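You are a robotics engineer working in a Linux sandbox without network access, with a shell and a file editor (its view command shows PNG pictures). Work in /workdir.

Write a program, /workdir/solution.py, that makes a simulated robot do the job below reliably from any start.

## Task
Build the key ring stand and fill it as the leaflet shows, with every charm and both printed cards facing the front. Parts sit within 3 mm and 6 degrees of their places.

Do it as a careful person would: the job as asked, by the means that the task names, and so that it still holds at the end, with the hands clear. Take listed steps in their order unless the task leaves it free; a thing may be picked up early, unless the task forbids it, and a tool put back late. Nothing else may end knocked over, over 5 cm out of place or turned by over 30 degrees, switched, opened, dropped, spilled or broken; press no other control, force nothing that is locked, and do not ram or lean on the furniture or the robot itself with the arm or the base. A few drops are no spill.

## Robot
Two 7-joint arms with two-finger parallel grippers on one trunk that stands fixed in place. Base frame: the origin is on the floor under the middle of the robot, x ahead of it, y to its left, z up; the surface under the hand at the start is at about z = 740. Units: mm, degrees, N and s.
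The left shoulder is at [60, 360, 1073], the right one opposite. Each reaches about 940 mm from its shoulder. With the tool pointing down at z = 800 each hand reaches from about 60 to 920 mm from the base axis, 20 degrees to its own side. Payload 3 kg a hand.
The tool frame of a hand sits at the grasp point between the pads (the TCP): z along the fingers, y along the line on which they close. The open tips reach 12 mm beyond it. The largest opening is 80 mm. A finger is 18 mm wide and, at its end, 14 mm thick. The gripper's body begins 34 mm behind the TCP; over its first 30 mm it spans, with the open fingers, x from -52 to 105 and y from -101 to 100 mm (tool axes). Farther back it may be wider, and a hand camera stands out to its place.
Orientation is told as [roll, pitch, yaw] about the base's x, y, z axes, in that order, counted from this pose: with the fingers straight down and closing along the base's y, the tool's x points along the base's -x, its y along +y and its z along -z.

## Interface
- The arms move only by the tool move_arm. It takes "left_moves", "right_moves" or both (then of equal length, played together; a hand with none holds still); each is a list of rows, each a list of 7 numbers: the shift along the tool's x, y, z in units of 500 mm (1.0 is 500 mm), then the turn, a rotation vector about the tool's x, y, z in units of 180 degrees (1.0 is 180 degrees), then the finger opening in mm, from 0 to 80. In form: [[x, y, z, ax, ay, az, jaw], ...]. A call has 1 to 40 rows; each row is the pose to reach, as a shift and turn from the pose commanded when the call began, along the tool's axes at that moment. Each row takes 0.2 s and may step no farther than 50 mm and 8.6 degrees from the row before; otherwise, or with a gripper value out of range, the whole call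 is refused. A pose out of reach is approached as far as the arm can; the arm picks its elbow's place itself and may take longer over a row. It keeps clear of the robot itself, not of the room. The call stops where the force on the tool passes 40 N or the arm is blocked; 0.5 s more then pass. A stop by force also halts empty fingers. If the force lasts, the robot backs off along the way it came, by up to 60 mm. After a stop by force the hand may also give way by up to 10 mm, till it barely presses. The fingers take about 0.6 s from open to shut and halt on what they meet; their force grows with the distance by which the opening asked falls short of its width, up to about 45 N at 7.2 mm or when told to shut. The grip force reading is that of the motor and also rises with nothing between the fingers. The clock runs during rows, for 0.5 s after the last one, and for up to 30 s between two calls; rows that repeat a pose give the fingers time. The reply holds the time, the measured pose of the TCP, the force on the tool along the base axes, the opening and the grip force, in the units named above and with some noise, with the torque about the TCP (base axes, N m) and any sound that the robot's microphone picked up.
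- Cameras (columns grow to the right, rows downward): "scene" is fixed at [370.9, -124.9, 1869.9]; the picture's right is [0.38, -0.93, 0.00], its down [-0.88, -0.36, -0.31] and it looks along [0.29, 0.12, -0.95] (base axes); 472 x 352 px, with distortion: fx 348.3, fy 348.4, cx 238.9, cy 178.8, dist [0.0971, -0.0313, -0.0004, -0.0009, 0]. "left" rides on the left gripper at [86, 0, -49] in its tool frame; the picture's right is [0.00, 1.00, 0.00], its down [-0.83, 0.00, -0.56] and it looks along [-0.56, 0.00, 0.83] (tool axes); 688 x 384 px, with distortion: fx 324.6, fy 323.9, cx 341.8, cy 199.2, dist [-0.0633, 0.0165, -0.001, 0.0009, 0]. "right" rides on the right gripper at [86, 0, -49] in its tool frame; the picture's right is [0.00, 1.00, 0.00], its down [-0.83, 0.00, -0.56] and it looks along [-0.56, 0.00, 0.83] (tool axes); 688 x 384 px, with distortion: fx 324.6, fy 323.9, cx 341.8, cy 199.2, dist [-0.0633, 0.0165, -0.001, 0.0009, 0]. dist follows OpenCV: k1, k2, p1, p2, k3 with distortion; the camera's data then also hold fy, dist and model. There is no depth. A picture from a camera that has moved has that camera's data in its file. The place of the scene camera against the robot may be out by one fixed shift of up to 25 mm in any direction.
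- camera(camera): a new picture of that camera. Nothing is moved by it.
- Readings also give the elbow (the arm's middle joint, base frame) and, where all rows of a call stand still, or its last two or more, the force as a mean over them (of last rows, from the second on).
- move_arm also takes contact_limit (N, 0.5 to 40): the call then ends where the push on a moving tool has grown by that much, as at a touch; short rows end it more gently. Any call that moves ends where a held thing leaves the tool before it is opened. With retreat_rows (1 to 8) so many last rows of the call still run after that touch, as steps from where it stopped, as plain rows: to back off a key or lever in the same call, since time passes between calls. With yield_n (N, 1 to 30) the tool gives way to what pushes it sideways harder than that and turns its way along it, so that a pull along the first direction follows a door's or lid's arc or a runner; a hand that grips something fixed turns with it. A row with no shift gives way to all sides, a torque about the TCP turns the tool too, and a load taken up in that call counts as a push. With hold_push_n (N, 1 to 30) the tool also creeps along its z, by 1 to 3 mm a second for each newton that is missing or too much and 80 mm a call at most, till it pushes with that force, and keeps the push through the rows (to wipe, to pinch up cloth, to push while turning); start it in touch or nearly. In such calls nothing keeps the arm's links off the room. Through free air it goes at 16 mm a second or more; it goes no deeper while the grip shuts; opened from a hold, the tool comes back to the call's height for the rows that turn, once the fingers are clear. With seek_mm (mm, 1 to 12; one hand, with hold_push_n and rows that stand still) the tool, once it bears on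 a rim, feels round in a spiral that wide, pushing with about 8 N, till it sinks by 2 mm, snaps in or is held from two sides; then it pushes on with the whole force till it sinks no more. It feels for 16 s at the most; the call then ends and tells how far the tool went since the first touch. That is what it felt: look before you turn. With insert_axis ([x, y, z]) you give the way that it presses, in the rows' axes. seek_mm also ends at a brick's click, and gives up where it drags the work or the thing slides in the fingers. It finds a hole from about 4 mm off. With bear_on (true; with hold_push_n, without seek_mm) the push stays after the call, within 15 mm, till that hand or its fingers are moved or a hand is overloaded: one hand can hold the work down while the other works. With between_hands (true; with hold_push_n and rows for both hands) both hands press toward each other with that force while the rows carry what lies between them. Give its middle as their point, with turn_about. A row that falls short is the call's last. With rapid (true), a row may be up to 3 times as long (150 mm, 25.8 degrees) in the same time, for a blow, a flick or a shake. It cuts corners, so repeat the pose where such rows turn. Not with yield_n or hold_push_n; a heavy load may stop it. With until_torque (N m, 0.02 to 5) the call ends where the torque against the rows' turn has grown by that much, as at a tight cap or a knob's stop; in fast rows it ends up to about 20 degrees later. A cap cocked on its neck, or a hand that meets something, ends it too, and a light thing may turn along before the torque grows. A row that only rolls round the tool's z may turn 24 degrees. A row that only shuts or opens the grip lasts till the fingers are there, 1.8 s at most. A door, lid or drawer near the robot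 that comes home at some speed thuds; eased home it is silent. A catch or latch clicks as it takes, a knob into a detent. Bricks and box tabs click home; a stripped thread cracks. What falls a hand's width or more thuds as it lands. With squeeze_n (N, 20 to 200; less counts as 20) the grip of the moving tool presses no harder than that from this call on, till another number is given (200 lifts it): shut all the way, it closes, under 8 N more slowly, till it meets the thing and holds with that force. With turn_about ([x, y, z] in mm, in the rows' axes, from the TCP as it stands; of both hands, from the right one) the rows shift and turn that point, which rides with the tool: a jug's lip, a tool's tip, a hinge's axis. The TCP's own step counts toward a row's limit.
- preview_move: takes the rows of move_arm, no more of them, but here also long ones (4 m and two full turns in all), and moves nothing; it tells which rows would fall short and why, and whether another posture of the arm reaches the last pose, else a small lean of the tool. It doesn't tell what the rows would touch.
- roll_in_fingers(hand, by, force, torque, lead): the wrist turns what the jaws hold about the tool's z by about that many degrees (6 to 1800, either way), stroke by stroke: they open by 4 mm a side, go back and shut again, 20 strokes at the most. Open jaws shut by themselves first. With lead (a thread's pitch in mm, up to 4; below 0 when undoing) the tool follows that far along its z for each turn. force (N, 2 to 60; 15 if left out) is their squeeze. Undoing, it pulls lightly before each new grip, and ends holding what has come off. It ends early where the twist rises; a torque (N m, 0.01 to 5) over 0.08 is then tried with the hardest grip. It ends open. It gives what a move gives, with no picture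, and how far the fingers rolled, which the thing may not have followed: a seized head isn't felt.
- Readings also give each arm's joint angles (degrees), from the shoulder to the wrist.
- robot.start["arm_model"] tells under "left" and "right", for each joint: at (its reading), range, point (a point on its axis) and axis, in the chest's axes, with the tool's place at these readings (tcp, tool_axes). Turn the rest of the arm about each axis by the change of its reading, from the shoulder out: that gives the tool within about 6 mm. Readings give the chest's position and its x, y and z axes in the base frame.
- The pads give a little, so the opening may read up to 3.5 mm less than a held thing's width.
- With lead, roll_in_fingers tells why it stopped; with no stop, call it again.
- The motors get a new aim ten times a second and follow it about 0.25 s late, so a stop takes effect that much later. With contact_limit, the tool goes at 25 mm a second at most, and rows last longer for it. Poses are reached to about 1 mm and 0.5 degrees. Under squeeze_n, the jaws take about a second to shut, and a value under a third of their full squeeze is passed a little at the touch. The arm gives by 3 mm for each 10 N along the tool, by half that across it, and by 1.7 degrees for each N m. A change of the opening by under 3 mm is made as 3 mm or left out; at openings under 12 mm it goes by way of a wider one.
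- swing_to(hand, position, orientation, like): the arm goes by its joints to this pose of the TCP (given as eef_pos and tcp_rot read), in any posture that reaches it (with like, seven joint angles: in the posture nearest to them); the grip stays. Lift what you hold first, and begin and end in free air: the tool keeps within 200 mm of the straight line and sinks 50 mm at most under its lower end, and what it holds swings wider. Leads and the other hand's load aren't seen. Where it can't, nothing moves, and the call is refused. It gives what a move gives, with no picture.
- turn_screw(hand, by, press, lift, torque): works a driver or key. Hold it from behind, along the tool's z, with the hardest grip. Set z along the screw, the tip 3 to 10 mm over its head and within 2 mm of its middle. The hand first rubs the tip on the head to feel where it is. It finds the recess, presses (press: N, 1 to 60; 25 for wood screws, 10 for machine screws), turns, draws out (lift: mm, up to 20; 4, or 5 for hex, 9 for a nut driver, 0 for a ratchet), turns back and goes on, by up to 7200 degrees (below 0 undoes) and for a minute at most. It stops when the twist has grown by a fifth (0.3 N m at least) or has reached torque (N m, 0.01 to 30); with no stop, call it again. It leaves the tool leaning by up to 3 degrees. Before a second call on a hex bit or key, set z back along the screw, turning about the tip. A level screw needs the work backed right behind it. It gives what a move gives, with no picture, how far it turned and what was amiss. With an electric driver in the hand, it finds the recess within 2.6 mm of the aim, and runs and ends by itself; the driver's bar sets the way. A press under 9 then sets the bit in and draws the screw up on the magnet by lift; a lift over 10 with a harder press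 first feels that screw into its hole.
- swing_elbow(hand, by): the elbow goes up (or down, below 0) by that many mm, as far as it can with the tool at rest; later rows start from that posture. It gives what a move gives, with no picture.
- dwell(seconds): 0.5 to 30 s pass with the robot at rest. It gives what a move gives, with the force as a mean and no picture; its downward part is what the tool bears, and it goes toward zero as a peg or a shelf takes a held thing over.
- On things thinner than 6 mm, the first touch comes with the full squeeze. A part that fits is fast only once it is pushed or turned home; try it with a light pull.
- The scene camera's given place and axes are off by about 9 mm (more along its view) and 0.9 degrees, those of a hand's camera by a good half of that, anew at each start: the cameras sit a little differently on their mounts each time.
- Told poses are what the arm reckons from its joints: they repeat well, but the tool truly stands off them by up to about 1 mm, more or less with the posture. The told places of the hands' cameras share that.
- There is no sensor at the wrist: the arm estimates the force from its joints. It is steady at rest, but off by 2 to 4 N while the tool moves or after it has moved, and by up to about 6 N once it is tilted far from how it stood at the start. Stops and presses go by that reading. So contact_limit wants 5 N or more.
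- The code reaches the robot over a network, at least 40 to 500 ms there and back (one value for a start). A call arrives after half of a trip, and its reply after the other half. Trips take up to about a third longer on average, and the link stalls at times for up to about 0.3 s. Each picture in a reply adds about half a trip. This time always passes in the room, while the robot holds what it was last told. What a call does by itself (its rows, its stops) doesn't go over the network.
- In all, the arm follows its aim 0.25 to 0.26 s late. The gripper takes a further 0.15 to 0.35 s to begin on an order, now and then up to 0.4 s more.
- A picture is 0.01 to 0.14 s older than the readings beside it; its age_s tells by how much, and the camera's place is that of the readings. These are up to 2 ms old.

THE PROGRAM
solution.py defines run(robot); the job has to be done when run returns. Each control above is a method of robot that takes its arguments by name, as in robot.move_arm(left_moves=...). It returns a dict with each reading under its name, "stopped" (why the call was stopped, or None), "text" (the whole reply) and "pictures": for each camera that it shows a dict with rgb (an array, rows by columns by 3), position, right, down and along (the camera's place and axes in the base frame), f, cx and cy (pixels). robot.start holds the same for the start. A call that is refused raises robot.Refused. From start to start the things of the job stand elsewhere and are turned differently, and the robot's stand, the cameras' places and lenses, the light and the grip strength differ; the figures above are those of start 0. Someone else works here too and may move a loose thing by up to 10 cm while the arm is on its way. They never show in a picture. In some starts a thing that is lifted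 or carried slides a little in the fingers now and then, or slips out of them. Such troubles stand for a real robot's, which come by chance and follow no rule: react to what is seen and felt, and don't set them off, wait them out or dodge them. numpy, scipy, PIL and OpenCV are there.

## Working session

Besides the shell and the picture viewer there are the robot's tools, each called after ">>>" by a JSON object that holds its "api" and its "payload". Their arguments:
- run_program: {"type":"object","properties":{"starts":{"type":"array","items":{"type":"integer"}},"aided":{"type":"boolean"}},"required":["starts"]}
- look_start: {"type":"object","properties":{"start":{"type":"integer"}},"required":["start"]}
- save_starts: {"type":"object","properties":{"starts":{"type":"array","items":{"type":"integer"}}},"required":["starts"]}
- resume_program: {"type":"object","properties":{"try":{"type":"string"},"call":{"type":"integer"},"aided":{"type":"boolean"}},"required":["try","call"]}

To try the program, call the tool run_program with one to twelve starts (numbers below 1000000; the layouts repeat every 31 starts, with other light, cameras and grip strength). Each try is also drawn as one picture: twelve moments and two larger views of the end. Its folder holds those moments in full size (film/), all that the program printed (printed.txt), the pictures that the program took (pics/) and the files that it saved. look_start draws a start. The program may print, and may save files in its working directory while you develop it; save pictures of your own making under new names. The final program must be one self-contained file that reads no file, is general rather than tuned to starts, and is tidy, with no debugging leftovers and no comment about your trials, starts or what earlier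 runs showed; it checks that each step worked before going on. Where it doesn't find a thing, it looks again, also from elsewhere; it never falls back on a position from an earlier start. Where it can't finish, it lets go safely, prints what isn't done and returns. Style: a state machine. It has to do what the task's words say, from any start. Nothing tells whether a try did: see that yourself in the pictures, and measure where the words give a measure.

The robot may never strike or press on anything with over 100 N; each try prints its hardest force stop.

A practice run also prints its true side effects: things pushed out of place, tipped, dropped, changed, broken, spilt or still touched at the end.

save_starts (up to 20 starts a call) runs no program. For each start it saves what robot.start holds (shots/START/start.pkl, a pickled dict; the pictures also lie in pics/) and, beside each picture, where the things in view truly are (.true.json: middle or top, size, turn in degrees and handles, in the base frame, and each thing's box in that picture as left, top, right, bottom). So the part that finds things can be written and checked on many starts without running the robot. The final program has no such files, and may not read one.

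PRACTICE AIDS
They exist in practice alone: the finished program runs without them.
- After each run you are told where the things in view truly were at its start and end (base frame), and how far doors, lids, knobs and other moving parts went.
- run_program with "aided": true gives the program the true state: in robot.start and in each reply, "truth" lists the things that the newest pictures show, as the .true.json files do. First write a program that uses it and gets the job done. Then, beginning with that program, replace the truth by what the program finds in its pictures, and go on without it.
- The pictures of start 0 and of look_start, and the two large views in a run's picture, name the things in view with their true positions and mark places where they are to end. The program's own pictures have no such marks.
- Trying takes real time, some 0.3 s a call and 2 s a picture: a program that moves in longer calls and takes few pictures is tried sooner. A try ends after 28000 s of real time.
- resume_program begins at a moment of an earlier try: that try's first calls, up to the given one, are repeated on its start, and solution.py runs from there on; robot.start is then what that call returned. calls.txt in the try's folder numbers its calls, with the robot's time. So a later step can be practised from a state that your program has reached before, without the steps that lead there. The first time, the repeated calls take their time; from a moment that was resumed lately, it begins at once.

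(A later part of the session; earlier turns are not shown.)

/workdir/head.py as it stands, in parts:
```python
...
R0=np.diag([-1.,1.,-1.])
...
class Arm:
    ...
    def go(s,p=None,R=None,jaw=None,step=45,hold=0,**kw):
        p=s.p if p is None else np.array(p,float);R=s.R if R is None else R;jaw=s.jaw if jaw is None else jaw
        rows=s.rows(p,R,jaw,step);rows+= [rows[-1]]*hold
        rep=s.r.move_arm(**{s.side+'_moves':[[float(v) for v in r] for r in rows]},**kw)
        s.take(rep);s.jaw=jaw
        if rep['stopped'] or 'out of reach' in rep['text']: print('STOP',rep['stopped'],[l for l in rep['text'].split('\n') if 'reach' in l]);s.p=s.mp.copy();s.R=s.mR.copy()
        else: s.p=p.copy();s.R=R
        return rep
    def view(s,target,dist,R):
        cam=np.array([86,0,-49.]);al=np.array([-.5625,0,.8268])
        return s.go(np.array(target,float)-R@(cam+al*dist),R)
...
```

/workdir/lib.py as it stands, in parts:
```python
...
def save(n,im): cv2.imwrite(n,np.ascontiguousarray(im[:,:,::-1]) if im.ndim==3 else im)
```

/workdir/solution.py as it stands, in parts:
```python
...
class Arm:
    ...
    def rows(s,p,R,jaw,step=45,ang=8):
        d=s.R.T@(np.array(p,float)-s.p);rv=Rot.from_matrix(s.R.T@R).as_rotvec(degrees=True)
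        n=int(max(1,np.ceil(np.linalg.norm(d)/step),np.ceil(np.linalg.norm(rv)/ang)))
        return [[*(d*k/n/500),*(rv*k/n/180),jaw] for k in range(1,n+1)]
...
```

View /workdir/v/a.png

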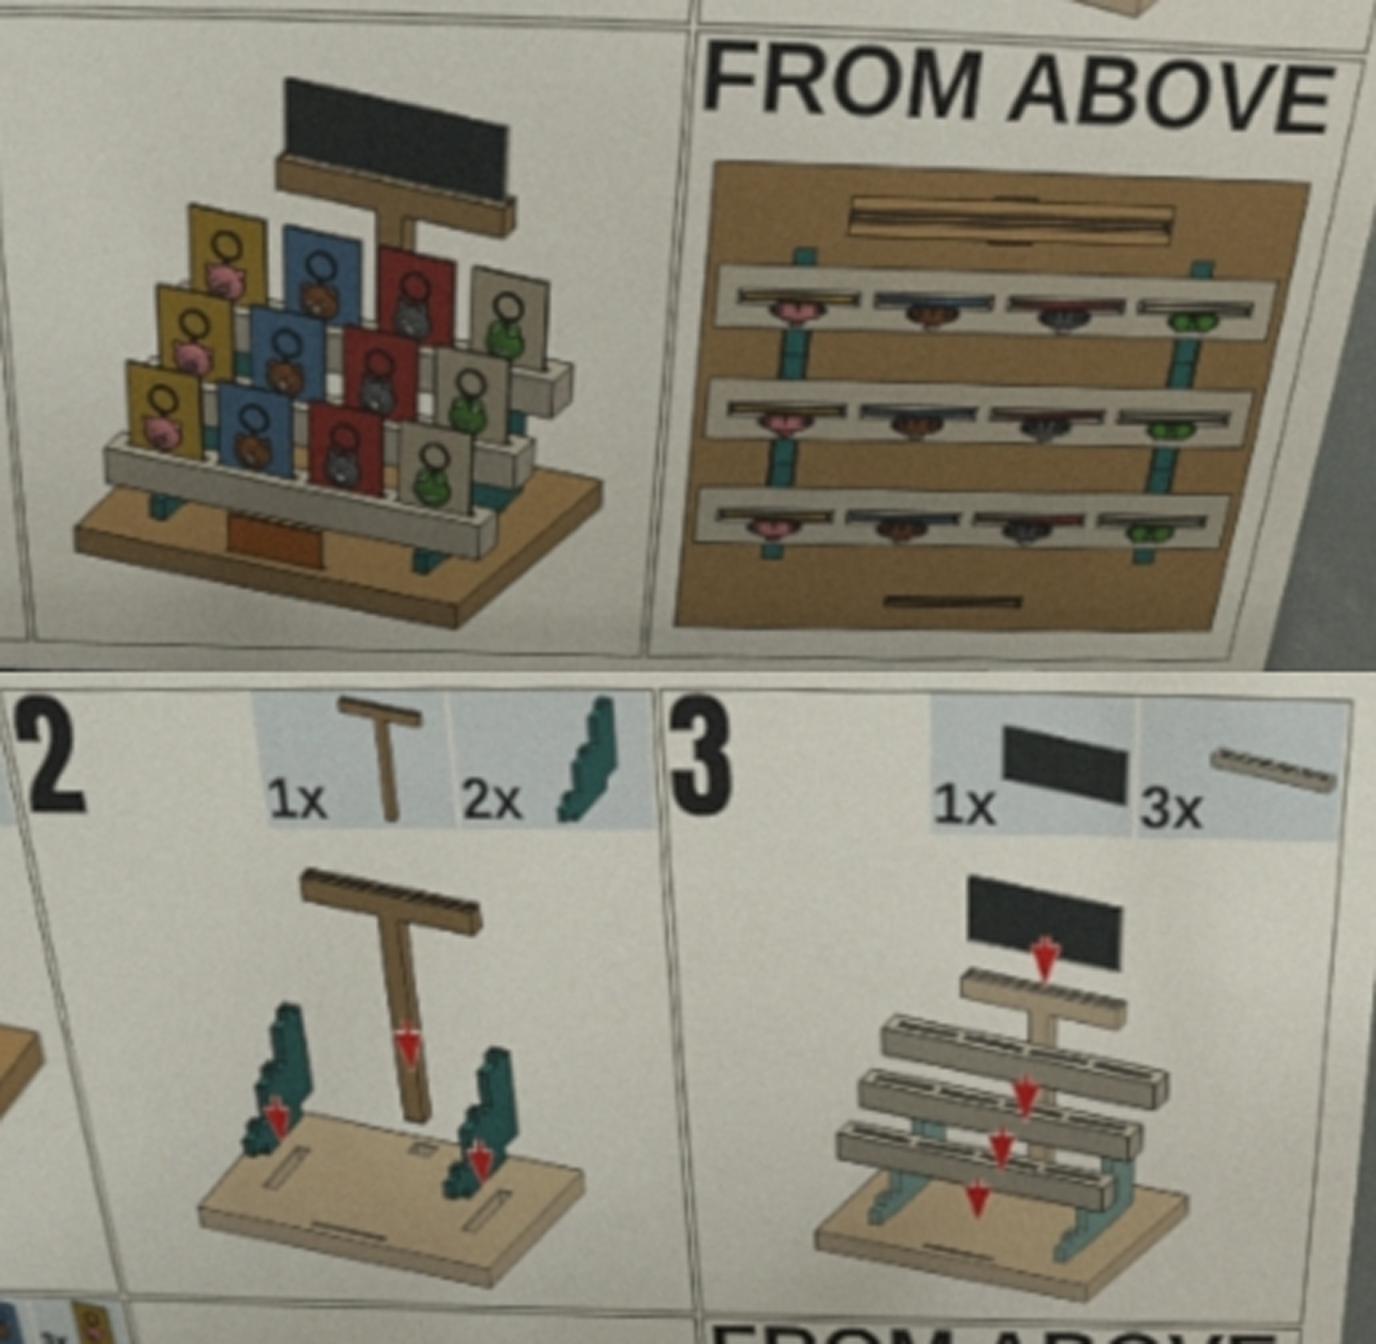

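View /workdir/v/b.png

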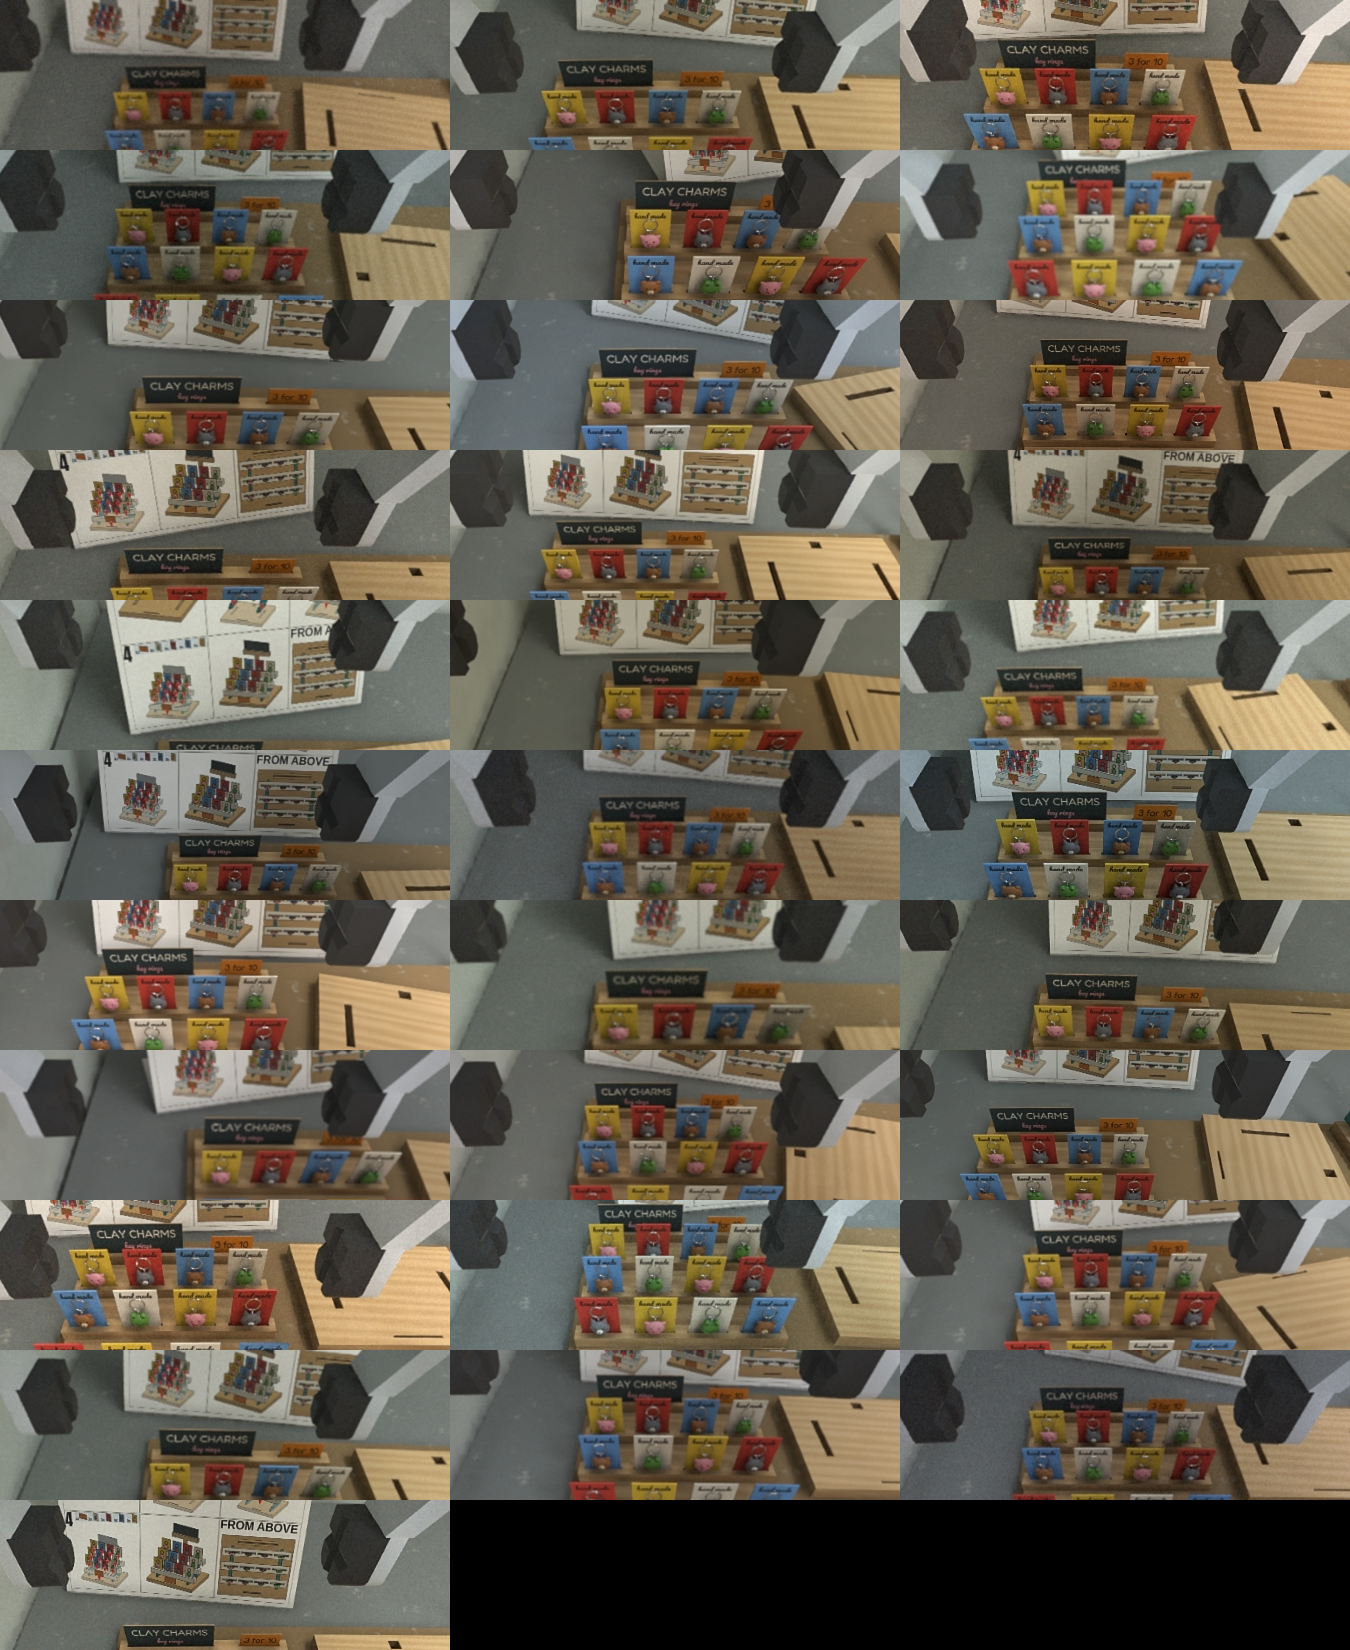

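```bash
cd /workdir; python3 - <<'E'
from lib import *
for s in range(36):
    d=pickle.load(open(f'shots/{s}/start.pkl','rb'));P=d['pictures']
    o=[]
    for c in ('left','right'):
        g=cv2.cvtColor(P[c]['rgb'],cv2.COLOR_RGB2GRAY).astype(np.float32)
        e=lambda s:np.percentile(np.hypot(cv2.Sobel(cv2.GaussianBlur(g,(0,0),s),5,1,0),cv2.Sobel(cv2.GaussianBlur(g,(0,0),s),5,0,1)),99.7)
        n=np.median(np.abs(g-cv2.GaussianBlur(g,(0,0),1.5)))
        o+=[c,round(float(e(.5)/e(2)),2),round(float(n),2),int(g.mean()),P[c]['dist'][:2]]
    print(s,*o)
E
```

```text
0 left 1.79 1.76 94 [-0.0633  0.0165] right 2.51 2.01 93 [-0.0633  0.0165]
1 left 2.15 1.39 103 [-0.0633  0.0165] right 2.18 1.23 85 [-0.0633  0.0165]
2 left 2.17 2.15 110 [-0.0633  0.0165] right 1.8 1.9 131 [-0.0633  0.0165]
3 left 1.97 1.68 91 [-0.0633  0.0165] right 2.35 0.95 105 [-0.0633  0.0165]
4 left 2.15 1.08 100 [-0.0633  0.0165] right 2.61 1.94 98 [-0.0633  0.0165]
5 left 1.78 1.38 112 [-0.0633  0.0165] right 1.92 1.6 130 [-0.0633  0.0165]
6 left 2.07 0.73 99 [-0.0633  0.0165] right 2.41 2.23 97 [-0.0633  0.0165]
7 left 2.2 1.03 112 [-0.0633  0.0165] right 2.08 0.85 94 [-0.0633  0.0165]
8 left 2.27 1.54 100 [-0.0633  0.0165] right 1.89 1.15 95 [-0.0633  0.0165]
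9 left 2.14 1.8 107 [-0.0633  0.0165] right 2.6 1.74 117 [-0.0633  0.0165]
10 left 2.06 1.12 109 [-0.0633  0.0165] right 1.9 1.44 102 [-0.0633  0.0165]
11 left 2.06 1.54 93 [-0.0633  0.0165] right 2.22 1.33 98 [-0.0633  0.0165]
12 left 2.04 1.5 122 [-0.0633  0.0165] right 2.7 2.04 132 [-0.0633  0.0165]
13 left 2.08 0.79 95 [-0.0633  0.0165] right 2.27 1.13 96 [-0.0633  0.0165]
14 left 1.93 1.87 119 [-0.0633  0.0165] right 2.43 1.34 126 [-0.0633  0.0165]
15 left 2.33 0.89 95 [-0.0633  0.0165] right 2.48 0.79 103 [-0.0633  0.0165]
16 left 1.92 1.59 89 [-0.0633  0.0165] right 2.07 0.91 99 [-0.0633  0.0165]
17 left 2.39 1.75 102 [-0.0633  0.0165] right 2.1 1.06 129 [-0.0633  0.0165]
18 left 2.03 1.04 117 [-0.0633  0.0165] right 2.3 1.0 109 [-0.0633  0.0165]
19 left 1.67 1.19 102 [-0.0633  0.0165] right 2.31 1.17 102 [-0.0633  0.0165]
20 left 2.23 1.43 95 [-0.0633  0.0165] right 2.18 0.72 102 [-0.0633  0.0165]
21 left 1.73 0.76 105 [-0.0633  0.0165] right 2.5 1.49 115 [-0.0633  0.0165]
22 left 2.02 1.02 105 [-0.0633  0.0165] right 2.33 1.04 106 [-0.0633  0.0165]
23 left 2.42 1.01 99 [-0.0633  0.0165] right 2.22 0.99 103 [-0.0633  0.0165]
24 left 2.19 2.24 117 [-0.0633  0.0165] right 2.46 1.73 99 [-0.0633  0.0165]
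25 left 2.01 1.94 114 [-0.0633  0.0165] right 2.23 0.87 107 [-0.0633  0.0165]
26 left 2.03 1.11 108 [-0.0633  0.0165] right 2.31 1.04 131 [-0.0633  0.0165]
27 left 1.92 1.32 106 [-0.0633  0.0165] right 2.35 1.14 94 [-0.0633  0.0165]
28 left 1.94 1.09 103 [-0.0633  0.0165] right 1.79 1.6 109 [-0.0633  0.0165]
29 left 1.98 1.8 94 [-0.0633  0.0165] right 2.2 1.59 115 [-0.0633  0.0165]
30 left 2.46 1.76 122 [-0.0633  0.0165] right 1.96 0.96 100 [-0.0633  0.0165]
31 left 2.16 1.73 132 [-0.0633  0.0165] right 2.17 1.22 129 [-0.0633  0.0165]
32 left 2.42 1.18 101 [-0.0633  0.0165] right 2.32 1.38 156 [-0.0633  0.0165]
33 left 1.74 1.42 113 [-0.0633  0.0165] right 2.44 1.38 118 [-0.0633  0.0165]
34 left 1.77 1.76 97 [-0.0633  0.0165] right 2.21 2.0 109 [-0.0633  0.0165]
35 left 1.93 1.04 126 [-0.0633  0.0165] right 1.95 0.9 124 [-0.0633  0.0165]
```

```bash
cd /workdir; cat head.py > solution.py; cat >> solution.py <<'E'
import pickle
def yp(yaw,pitch=0): return Rot.from_euler('yz',[pitch,yaw],degrees=True).as_matrix()@R0
def run(robot):
    L=Arm(robot,'left');Rr=Arm(robot,'right')
    T={};log=[]
    def shot(A,t,d,yaw,pitch=0,up=False):
        if up: A.go([A.p[0],A.p[1],1010])
        if up:
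            R=yp(yaw,pitch);p=np.array(t,float)-R@(np.array([86,0,-49.])+np.array([-.5625,0,.8268])*d)
            A.go([p[0],p[1],max(1010,p[2])],R)
        A.view(t,d,yp(yaw,pitch),);A.go(hold=1)
        r=robot.camera(camera=A.side);log.append(r)
        for x in r.get('truth',[]): T[x['name']]=x
    L.go([450,420,1050])
    b=[660,-18,769]
    shot(Rr,b,260,0,25); shot(Rr,b,260,0);shot(Rr,b,260,60);shot(Rr,b,260,120,10);shot(Rr,b,260,-70,10)
    shot(Rr,[660,-90,769],130,0,15);shot(Rr,[660,70,769],130,0,15);shot(Rr,[580,-18,769],130,0,15);shot(Rr,[740,-18,769],130,0,15)
    shot(Rr,[795,-230,800],200,-90,-20,True);shot(Rr,[795,-230,800],230,-70,-10);shot(Rr,[795,-330,860],300,-80,-25,True)
    shot(Rr,[795,-300,800],280,0,0,True);shot(Rr,[795,-380,945],160,0,15,True);shot(Rr,[795,-380,860],260,0,-25,True)
    shot(Rr,[629,-325,773],230,0,20,True);shot(Rr,[572,-325,761],200,0,-25);shot(Rr,[572,-260,761],130,0,15);shot(Rr,[629,-220,761],200,-90,-15,True)
    Rr.go([Rr.p[0],Rr.p[1],1030]);Rr.go([500,-400,1050],yp(0))
    shot(L,[660,270,790],280,0,0);shot(L,[584,270,790],190,0,-15);shot(L,[660,270,790],250,0,25,True);shot(L,[815,260,790],220,0,0)
    shot(L,[660,200,790],220,90,-10,True);shot(L,[790,200,790],200,80,0);shot(L,[660,300,790],220,-90,0,True)
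    for j in (40,20,8,0):
        L.go(jaw=j,hold=4);log.append(robot.camera(camera='left'))
    for k,v in T.items(): print(v)
    pickle.dump(log,open('log.pkl','wb'))
E
```

```text
(no output)
```

>>> {"api": "run_program", "payload": {"starts": [15], "aided": true}}

```text
start 15: the program ran to its end; ended at 111 s after 109 calls; force stops 0; side effects: none; picture: runs/007_start15/film.png
truly, at the start (base frame, mm): key ring stand base middle [660.0, -18.0, 759.0], turned -178.0 degrees; stepped side middle [795.0, -230.0, 802.0], turned -90.0 degrees; stepped side middle [795.0, -300.0, 802.0], turned -90.0 degrees; slotted rail middle [572.0, -325.0, 761.0], turned -90.0 degrees; slotted rail middle [629.0, -325.0, 761.0], turned -90.0 degrees; slotted rail middle [686.0, -325.0, 761.0], turned -90.0 degrees; carded pig key ring middle [659.0, 238.0, 791.0], turned -90.0 degrees; carded pig key ring middle [584.0, 302.0, 791.0], turned -90.0 degrees; carded pig key ring middle [734.0, 366.0, 791.0], turned -90.0 degrees; carded bear key ring middle [584.0, 174.0, 791.0], turned -90.0 degrees; carded bear key ring middle [734.0, 238.0, 791.0], turned -90.0 degrees; carded bear key ring middle [659.0, 366.0, 791.0], turned -90.0 degrees; carded cat key ring middle [584.0, 366.0, 791.0], turned -90.0 degrees; carded cat key ring middle [659.0, 174.0, 791.0], turned -90.0 degrees; carded cat key ring middle [734.0, 302.0, 791.0], turned -90.0 degrees; carded frog key ring middle [659.0, 302.0, 791.0], turned -90.0 degrees
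truly, at the end (base frame, mm): key ring stand base middle [660.0, -18.0, 759.0], turned -178.0 degrees; stepped side middle [795.0, -230.0, 802.0], turned -90.0 degrees; stepped side middle [795.0, -300.0, 802.0], turned -90.0 degrees; slotted rail middle [572.0, -325.0, 761.0], turned -90.0 degrees; slotted rail middle [629.0, -325.0, 761.0], turned -90.0 degrees; slotted rail middle [686.0, -325.0, 761.0], turned -90.0 degrees; carded pig key ring middle [659.0, 238.0, 791.0], turned -90.0 degrees; carded pig key ring middle [584.0, 302.0, 791.0], turned -90.0 degrees; carded pig key ring middle [734.0, 366.0, 791.0], turned -90.0 degrees; carded bear key ring middle [584.0, 174.0, 791.0], turned -90.0 degrees; carded bear key ring middle [734.0, 238.0, 791.0], turned -90.0 degrees; carded bear key ring middle [659.0, 366.0, 791.0], turned -90.0 degrees; carded cat key ring middle [584.0, 366.0, 791.0], turned -90.0 degrees; carded cat key ring middle [659.0, 174.0, 791.0], turned -90.0 degrees; carded cat key ring middle [734.0, 302.0, 791.0], turned -90.0 degrees; carded frog key ring middle [659.0, 302.0, 791.0], turned -90.0 degrees
one ['right hand out of reach, approached as far as the arm can: row 1 (row 1: joint 7 at its end (1 is at the shoulder); short by 37.0 mm and 8.0 degrees)']
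STOP None ['right hand out of reach, approached as far as the arm can: row 1 (row 1: joint 7 at its end (1 is at the shoulder); short by 37.0 mm and 8.0 degrees)']
STOP None ['right hand out of reach, approached as far as the arm can: row 1 (row 1: joint 7 at its end (1 is at the shoulder); short by 31.0 mm and 8.0 degrees)']
STOP None ['right hand out of reach, approached as far as the arm can: row 1 (row 1: joint 7 at its end (1 is at the shoulder); short by 32.0 mm and 8.0 degrees)']
STOP None ['right hand out of reach, approached as far as the arm can: row 1 (row 1: joint 7 at its end (1 is at the shoulder); short by 29.0 mm and 8.0 degrees)']
STOP None ['right hand out of reach, approached as far as the arm can: row 1 (row 1: joint 7 at its end (1 is at the shoulder); short by 31.0 mm and 8.0 degrees)']
STOP None ['right hand out of reach, approached as far as the arm can: row 1 (row 1: joint 7 at its end (1 is at the shoulder); short by 33.0 mm and 8.0 degrees)']
STOP None ['right hand out of reach, approached as far as the arm can: row 1 (row 1: joint 7 at its end (1 is at the shoulder); short by 30.0 mm and 8.0 degrees)']
STOP None ['right hand out of reach, approached as far as the arm can: row 1 (row 1: joint 7 at its end (1 is at the shoulder); short by 21.0 mm and 7.0 degrees)']
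{'name': 'key ring stand base', 'centre': [660.0, -18.0, 759.0], 'size': [250.0, 204.0, 20.0], 'yaw': -178.0, 'tilt': 0, 'foot_top_z': [749.0, 769.0]}
{'name': 'stepped side', 'centre': [795.0, -300.0, 802.0], 'size': [9.0, 136.0, 91.0], 'yaw': -90.0, 'tilt': 0, 'foot_top_z': [757.0, 848.0]}
{'name': 'slotted rail', 'centre': [686.0, -325.0, 761.0], 'size': [240.0, 26.0, 24.0], 'yaw': -90.0, 'tilt': 0, 'foot_top_z': [749.0, 773.0]}
{'name': 'carded pig key ring', 'centre': [734.0, 366.0, 791.0], 'size': [46.0, 11.0, 66.0], 'yaw': -90.0, 'tilt': 4, 'foot_top_z': [757.0, 824.0]}
{'name': 'carded bear key ring', 'centre': [659.0, 366.0, 791.0], 'size': [46.0, 11.0, 66.0], 'yaw': -90.0, 'tilt': 3, 'foot_top_z': [757.0, 824.0]}
{'name': 'carded cat key ring', 'centre': [734.0, 302.0, 791.0], 'size': [46.0, 11.0, 66.0], 'yaw': -90.0, 'tilt': 3, 'foot_top_z': [757.0, 824.0]}
{'name': 'carded frog key ring', 'centre': [659.0, 302.0, 791.0], 'size': [46.0, 11.0, 66.0], 'yaw': -90.0, 'tilt': 3, 'foot_top_z': [757.0, 824.0]}
```

```bash
cd /workdir; cat > head.py <<'E'
import numpy as np, cv2, time, pickle
from scipy.spatial.transform import Rotation as Rot
R0=np.diag([-1.,1.,-1.])
def rpy(r,p,y): return Rot.from_euler('xyz',[r,p,y],degrees=True).as_matrix()@R0
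class Arm:
    def __init__(s,robot,side):
        s.r=robot;s.side=side;s.e=np.array([0,0,60. if side=='right' else -60.]);s.take(robot.start);s.p=s.mp.copy();s.e=s.me.copy();s.jaw=robot.start[side+'_finger_gap']
        s.jaw=min(80,max(0,s.jaw))
    def take(s,rep):
        s.rep=rep;s.mp=np.array(rep[s.side+'_eef_pos']);e=np.array(rep[s.side+'_tcp_rot'])
        mid=60 if s.side=='right' else -60
        e[2]=(e[2]-mid+180)%360-180+mid; s.me=e; s.F=np.array(rep[s.side+'_wrist_force']); s.gap=rep[s.side+'_finger_gap']
    def go(s,p=None,e=None,jaw=None,step=45,hold=0,**kw):
        p=s.p if p is None else np.array(p,float);e=s.e if e is None else np.array(e,float);jaw=s.jaw if jaw is None else jaw
        n=int(max(1,np.ceil(np.linalg.norm(p-s.p)/step),np.ceil(np.linalg.norm(e-s.e)/8)))
        Rs=rpy(*s.e);rows=[]
        for k in range(1,n+1):
            rv=Rot.from_matrix(Rs.T@rpy(*(s.e+(e-s.e)*k/n))).as_rotvec(degrees=True)
            rows.append([*(Rs.T@(p-s.p)*k/n/500),*(rv/180),jaw])
        rows+= [rows[-1]]*hold
        rep=s.r.move_arm(**{s.side+'_moves':[[float(v) for v in r] for r in rows]},**kw)
        s.take(rep);s.jaw=jaw
        if rep['stopped'] or 'out of reach' in rep['text']: print('STOP',rep['stopped'],[l for l in rep['text'].split('\n') if 'reach' in l]);s.p=s.mp.copy();s.e=s.me.copy()
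        else: s.p=p.copy();s.e=e.copy()
        return rep
    def vp(s,target,dist,e):
        return np.array(target,float)-rpy(*e)@(np.array([86,0,-49.])+np.array([-.5625,0,.8268])*dist)
    def pic(s): return s.r.camera(camera=s.side)
E
cat head.py > solution.py; cat >> solution.py <<'E'
def run(robot):
    L=Arm(robot,'left');Rr=Arm(robot,'right')
    T={};log=[]
    def shot(A,t,d,yaw,pitch=0,up=False):
        e=[0,pitch,yaw];p=A.vp(t,d,e)
        if up:
            A.go([A.p[0],A.p[1],1010]);A.go([p[0],p[1],max(1010,p[2])],e)
        A.go(p,e,hold=2)
        r=A.pic();log.append(r)
    L.go([450,420,1050])
    b=[660,-18,769]
    shot(Rr,b,260,0,25); shot(Rr,b,260,0);shot(Rr,b,260,60);shot(Rr,b,260,120,10);shot(Rr,b,260,-70,10)
    shot(Rr,[660,-90,769],130,0,15);shot(Rr,[660,70,769],130,0,15);shot(Rr,[580,-18,769],130,0,15);shot(Rr,[740,-18,769],130,0,15)
    shot(Rr,[795,-230,800],200,-80,-20,True);shot(Rr,[795,-230,800],230,-60,-10);shot(Rr,[795,-330,860],300,-80,-25,True)
    shot(Rr,[795,-300,800],280,0,0,True);shot(Rr,[795,-380,945],160,0,15,True);shot(Rr,[795,-380,860],260,0,-25,True)
    shot(Rr,[795,-380,860],280,80,-15,True)
    shot(Rr,[629,-325,773],230,0,20,True);shot(Rr,[572,-325,761],200,0,-25);shot(Rr,[572,-260,761],130,0,15);shot(Rr,[629,-220,761],200,-80,-15,True)
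    Rr.go([Rr.p[0],Rr.p[1],1030]);Rr.go([500,-400,1050],[0,0,0])
    shot(L,[660,270,790],280,0,0);shot(L,[584,270,790],190,0,-15);shot(L,[660,270,790],250,0,25,True);shot(L,[815,260,790],220,0,0)
    shot(L,[660,200,790],220,85,-10,True);shot(L,[790,200,790],200,80,0);shot(L,[660,300,790],220,-90,0,True)
    for j in (40,20,8,0):
        L.go(jaw=j,hold=4);log.append(robot.camera(camera='left'))
    pickle.dump(log,open('log.pkl','wb'))
E
```

```text
(no output)
```

>>> {"api": "run_program", "payload": {"starts": [15], "aided": true}}

```text
start 15: the program ran to its end; ended at 119 s after 87 calls; force stops 0; side effects: none; picture: runs/008_start15/film.png
truly, at the start (base frame, mm): key ring stand base middle [660.0, -18.0, 759.0], turned -178.0 degrees; stepped side middle [795.0, -230.0, 802.0], turned -90.0 degrees; stepped side middle [795.0, -300.0, 802.0], turned -90.0 degrees; slotted rail middle [572.0, -325.0, 761.0], turned -90.0 degrees; slotted rail middle [629.0, -325.0, 761.0], turned -90.0 degrees; slotted rail middle [686.0, -325.0, 761.0], turned -90.0 degrees; carded pig key ring middle [659.0, 238.0, 791.0], turned -90.0 degrees; carded pig key ring middle [584.0, 302.0, 791.0], turned -90.0 degrees; carded pig key ring middle [734.0, 366.0, 791.0], turned -90.0 degrees; carded bear key ring middle [584.0, 174.0, 791.0], turned -90.0 degrees; carded bear key ring middle [734.0, 238.0, 791.0], turned -90.0 degrees; carded bear key ring middle [659.0, 366.0, 791.0], turned -90.0 degrees; carded cat key ring middle [584.0, 366.0, 791.0], turned -90.0 degrees; carded cat key ring middle [659.0, 174.0, 791.0], turned -90.0 degrees; carded cat key ring middle [734.0, 302.0, 791.0], turned -90.0 degrees; carded frog key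 ring middle [659.0, 302.0, 791.0], turned -90.0 degrees
truly, at the end (base frame, mm): key ring stand base middle [682.0, -80.0, 759.0], turned -178.0 degrees; stepped side middle [795.0, -230.0, 802.0], turned -90.0 degrees; stepped side middle [795.0, -300.0, 802.0], turned -90.0 degrees; slotted rail middle [572.0, -325.0, 761.0], turned -90.0 degrees; slotted rail middle [629.0, -325.0, 761.0], turned -90.0 degrees; slotted rail middle [686.0, -325.0, 761.0], turned -90.0 degrees; carded pig key ring middle [659.0, 238.0, 791.0], turned -90.0 degrees; carded pig key ring middle [584.0, 302.0, 791.0], turned -90.0 degrees; carded pig key ring middle [734.0, 366.0, 791.0], turned -90.0 degrees; carded bear key ring middle [584.0, 174.0, 791.0], turned -90.0 degrees; carded bear key ring middle [734.0, 238.0, 791.0], turned -90.0 degrees; carded bear key ring middle [659.0, 366.0, 791.0], turned -90.0 degrees; carded cat key ring middle [584.0, 366.0, 791.0], turned -90.0 degrees; carded cat key ring middle [659.0, 174.0, 791.0], turned -90.0 degrees; carded cat key ring middle [734.0, 302.0, 791.0], turned -90.0 degrees; carded frog key ring middle [659.0, 302.0, 791.0], turned -90.0 degrees
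STOP None ['right hand out of reach, approached as far as the arm can: row 4 (row 4: the arm is stretched; short by 33.0 mm and 0.0 degrees)']
STOP None ['right hand out of reach, approached as far as the arm can: row 3 (row 3: the arm is stretched; short by 19.0 mm and 0.0 degrees)']
STOP None ['right hand out of reach, approached as far as the arm can: row 3 (row 3: the arm is stretched; short by 19.0 mm and 2.0 degrees)']
STOP None ['right hand out of reach, approached as far as the arm can: row 1 (row 1: the arm is stretched; short by 19.0 mm and 2.0 degrees)']
```

```bash
cd /workdir; ls runs/008_start15; python3 - <<'E'
from lib import *
log=pickle.load(open('runs/008_start15/log.pkl','rb'))
ims=[list(r['pictures'].values())[0]['rgb'] for r in log]
print(len(ims)); print(log[0]['text'])
T={}
for r in log:
    for t in r['truth']: T[t['name']]=t
print(T)
ims+=[ims[0]*0]
for k in range(4):
    save(f'v/sv{k}.png',np.vstack([np.hstack(ims[i:i+2]) for i in range(8*k,8*k+8,2)]))
E
```

```text
calls.txt
film
film.png
log.pkl
pics
printed.txt
solution.py
31
taken
{'key ring stand base': {'name': 'key ring stand base', 'centre': [682.0, -80.0, 759.0], 'size': [250.0, 204.0, 20.0], 'yaw': -178.0, 'tilt': 0, 'foot_top_z': [749.0, 769.0]}, 'stepped side': {'name': 'stepped side', 'centre': [795.0, -300.0, 802.0], 'size': [9.0, 136.0, 91.0], 'yaw': -90.0, 'tilt': 0, 'foot_top_z': [757.0, 848.0]}, 'slotted rail': {'name': 'slotted rail', 'centre': [686.0, -325.0, 761.0], 'size': [240.0, 26.0, 24.0], 'yaw': -90.0, 'tilt': 0, 'foot_top_z': [749.0, 773.0]}, 'carded pig key ring': {'name': 'carded pig key ring', 'centre': [734.0, 366.0, 791.0], 'size': [46.0, 11.0, 66.0], 'yaw': -90.0, 'tilt': 4, 'foot_top_z': [757.0, 824.0]}, 'carded bear key ring': {'name': 'carded bear key ring',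 'centre': [659.0, 366.0, 791.0], 'size': [46.0, 11.0, 66.0], 'yaw': -90.0, 'tilt': 3, 'foot_top_z': [757.0, 824.0]}, 'carded cat key ring': {'name': 'carded cat key ring', 'centre': [734.0, 302.0, 791.0], 'size': [46.0, 11.0, 66.0], 'yaw': -90.0, 'tilt': 3, 'foot_top_z': [757.0, 824.0]}, 'carded frog key ring': {'name': 'carded frog key ring', 'centre': [659.0, 302.0, 791.0], 'size': [46.0, 11.0, 66.0], 'yaw': -90.0, 'tilt': 3, 'foot_top_z': [757.0, 824.0]}}
```

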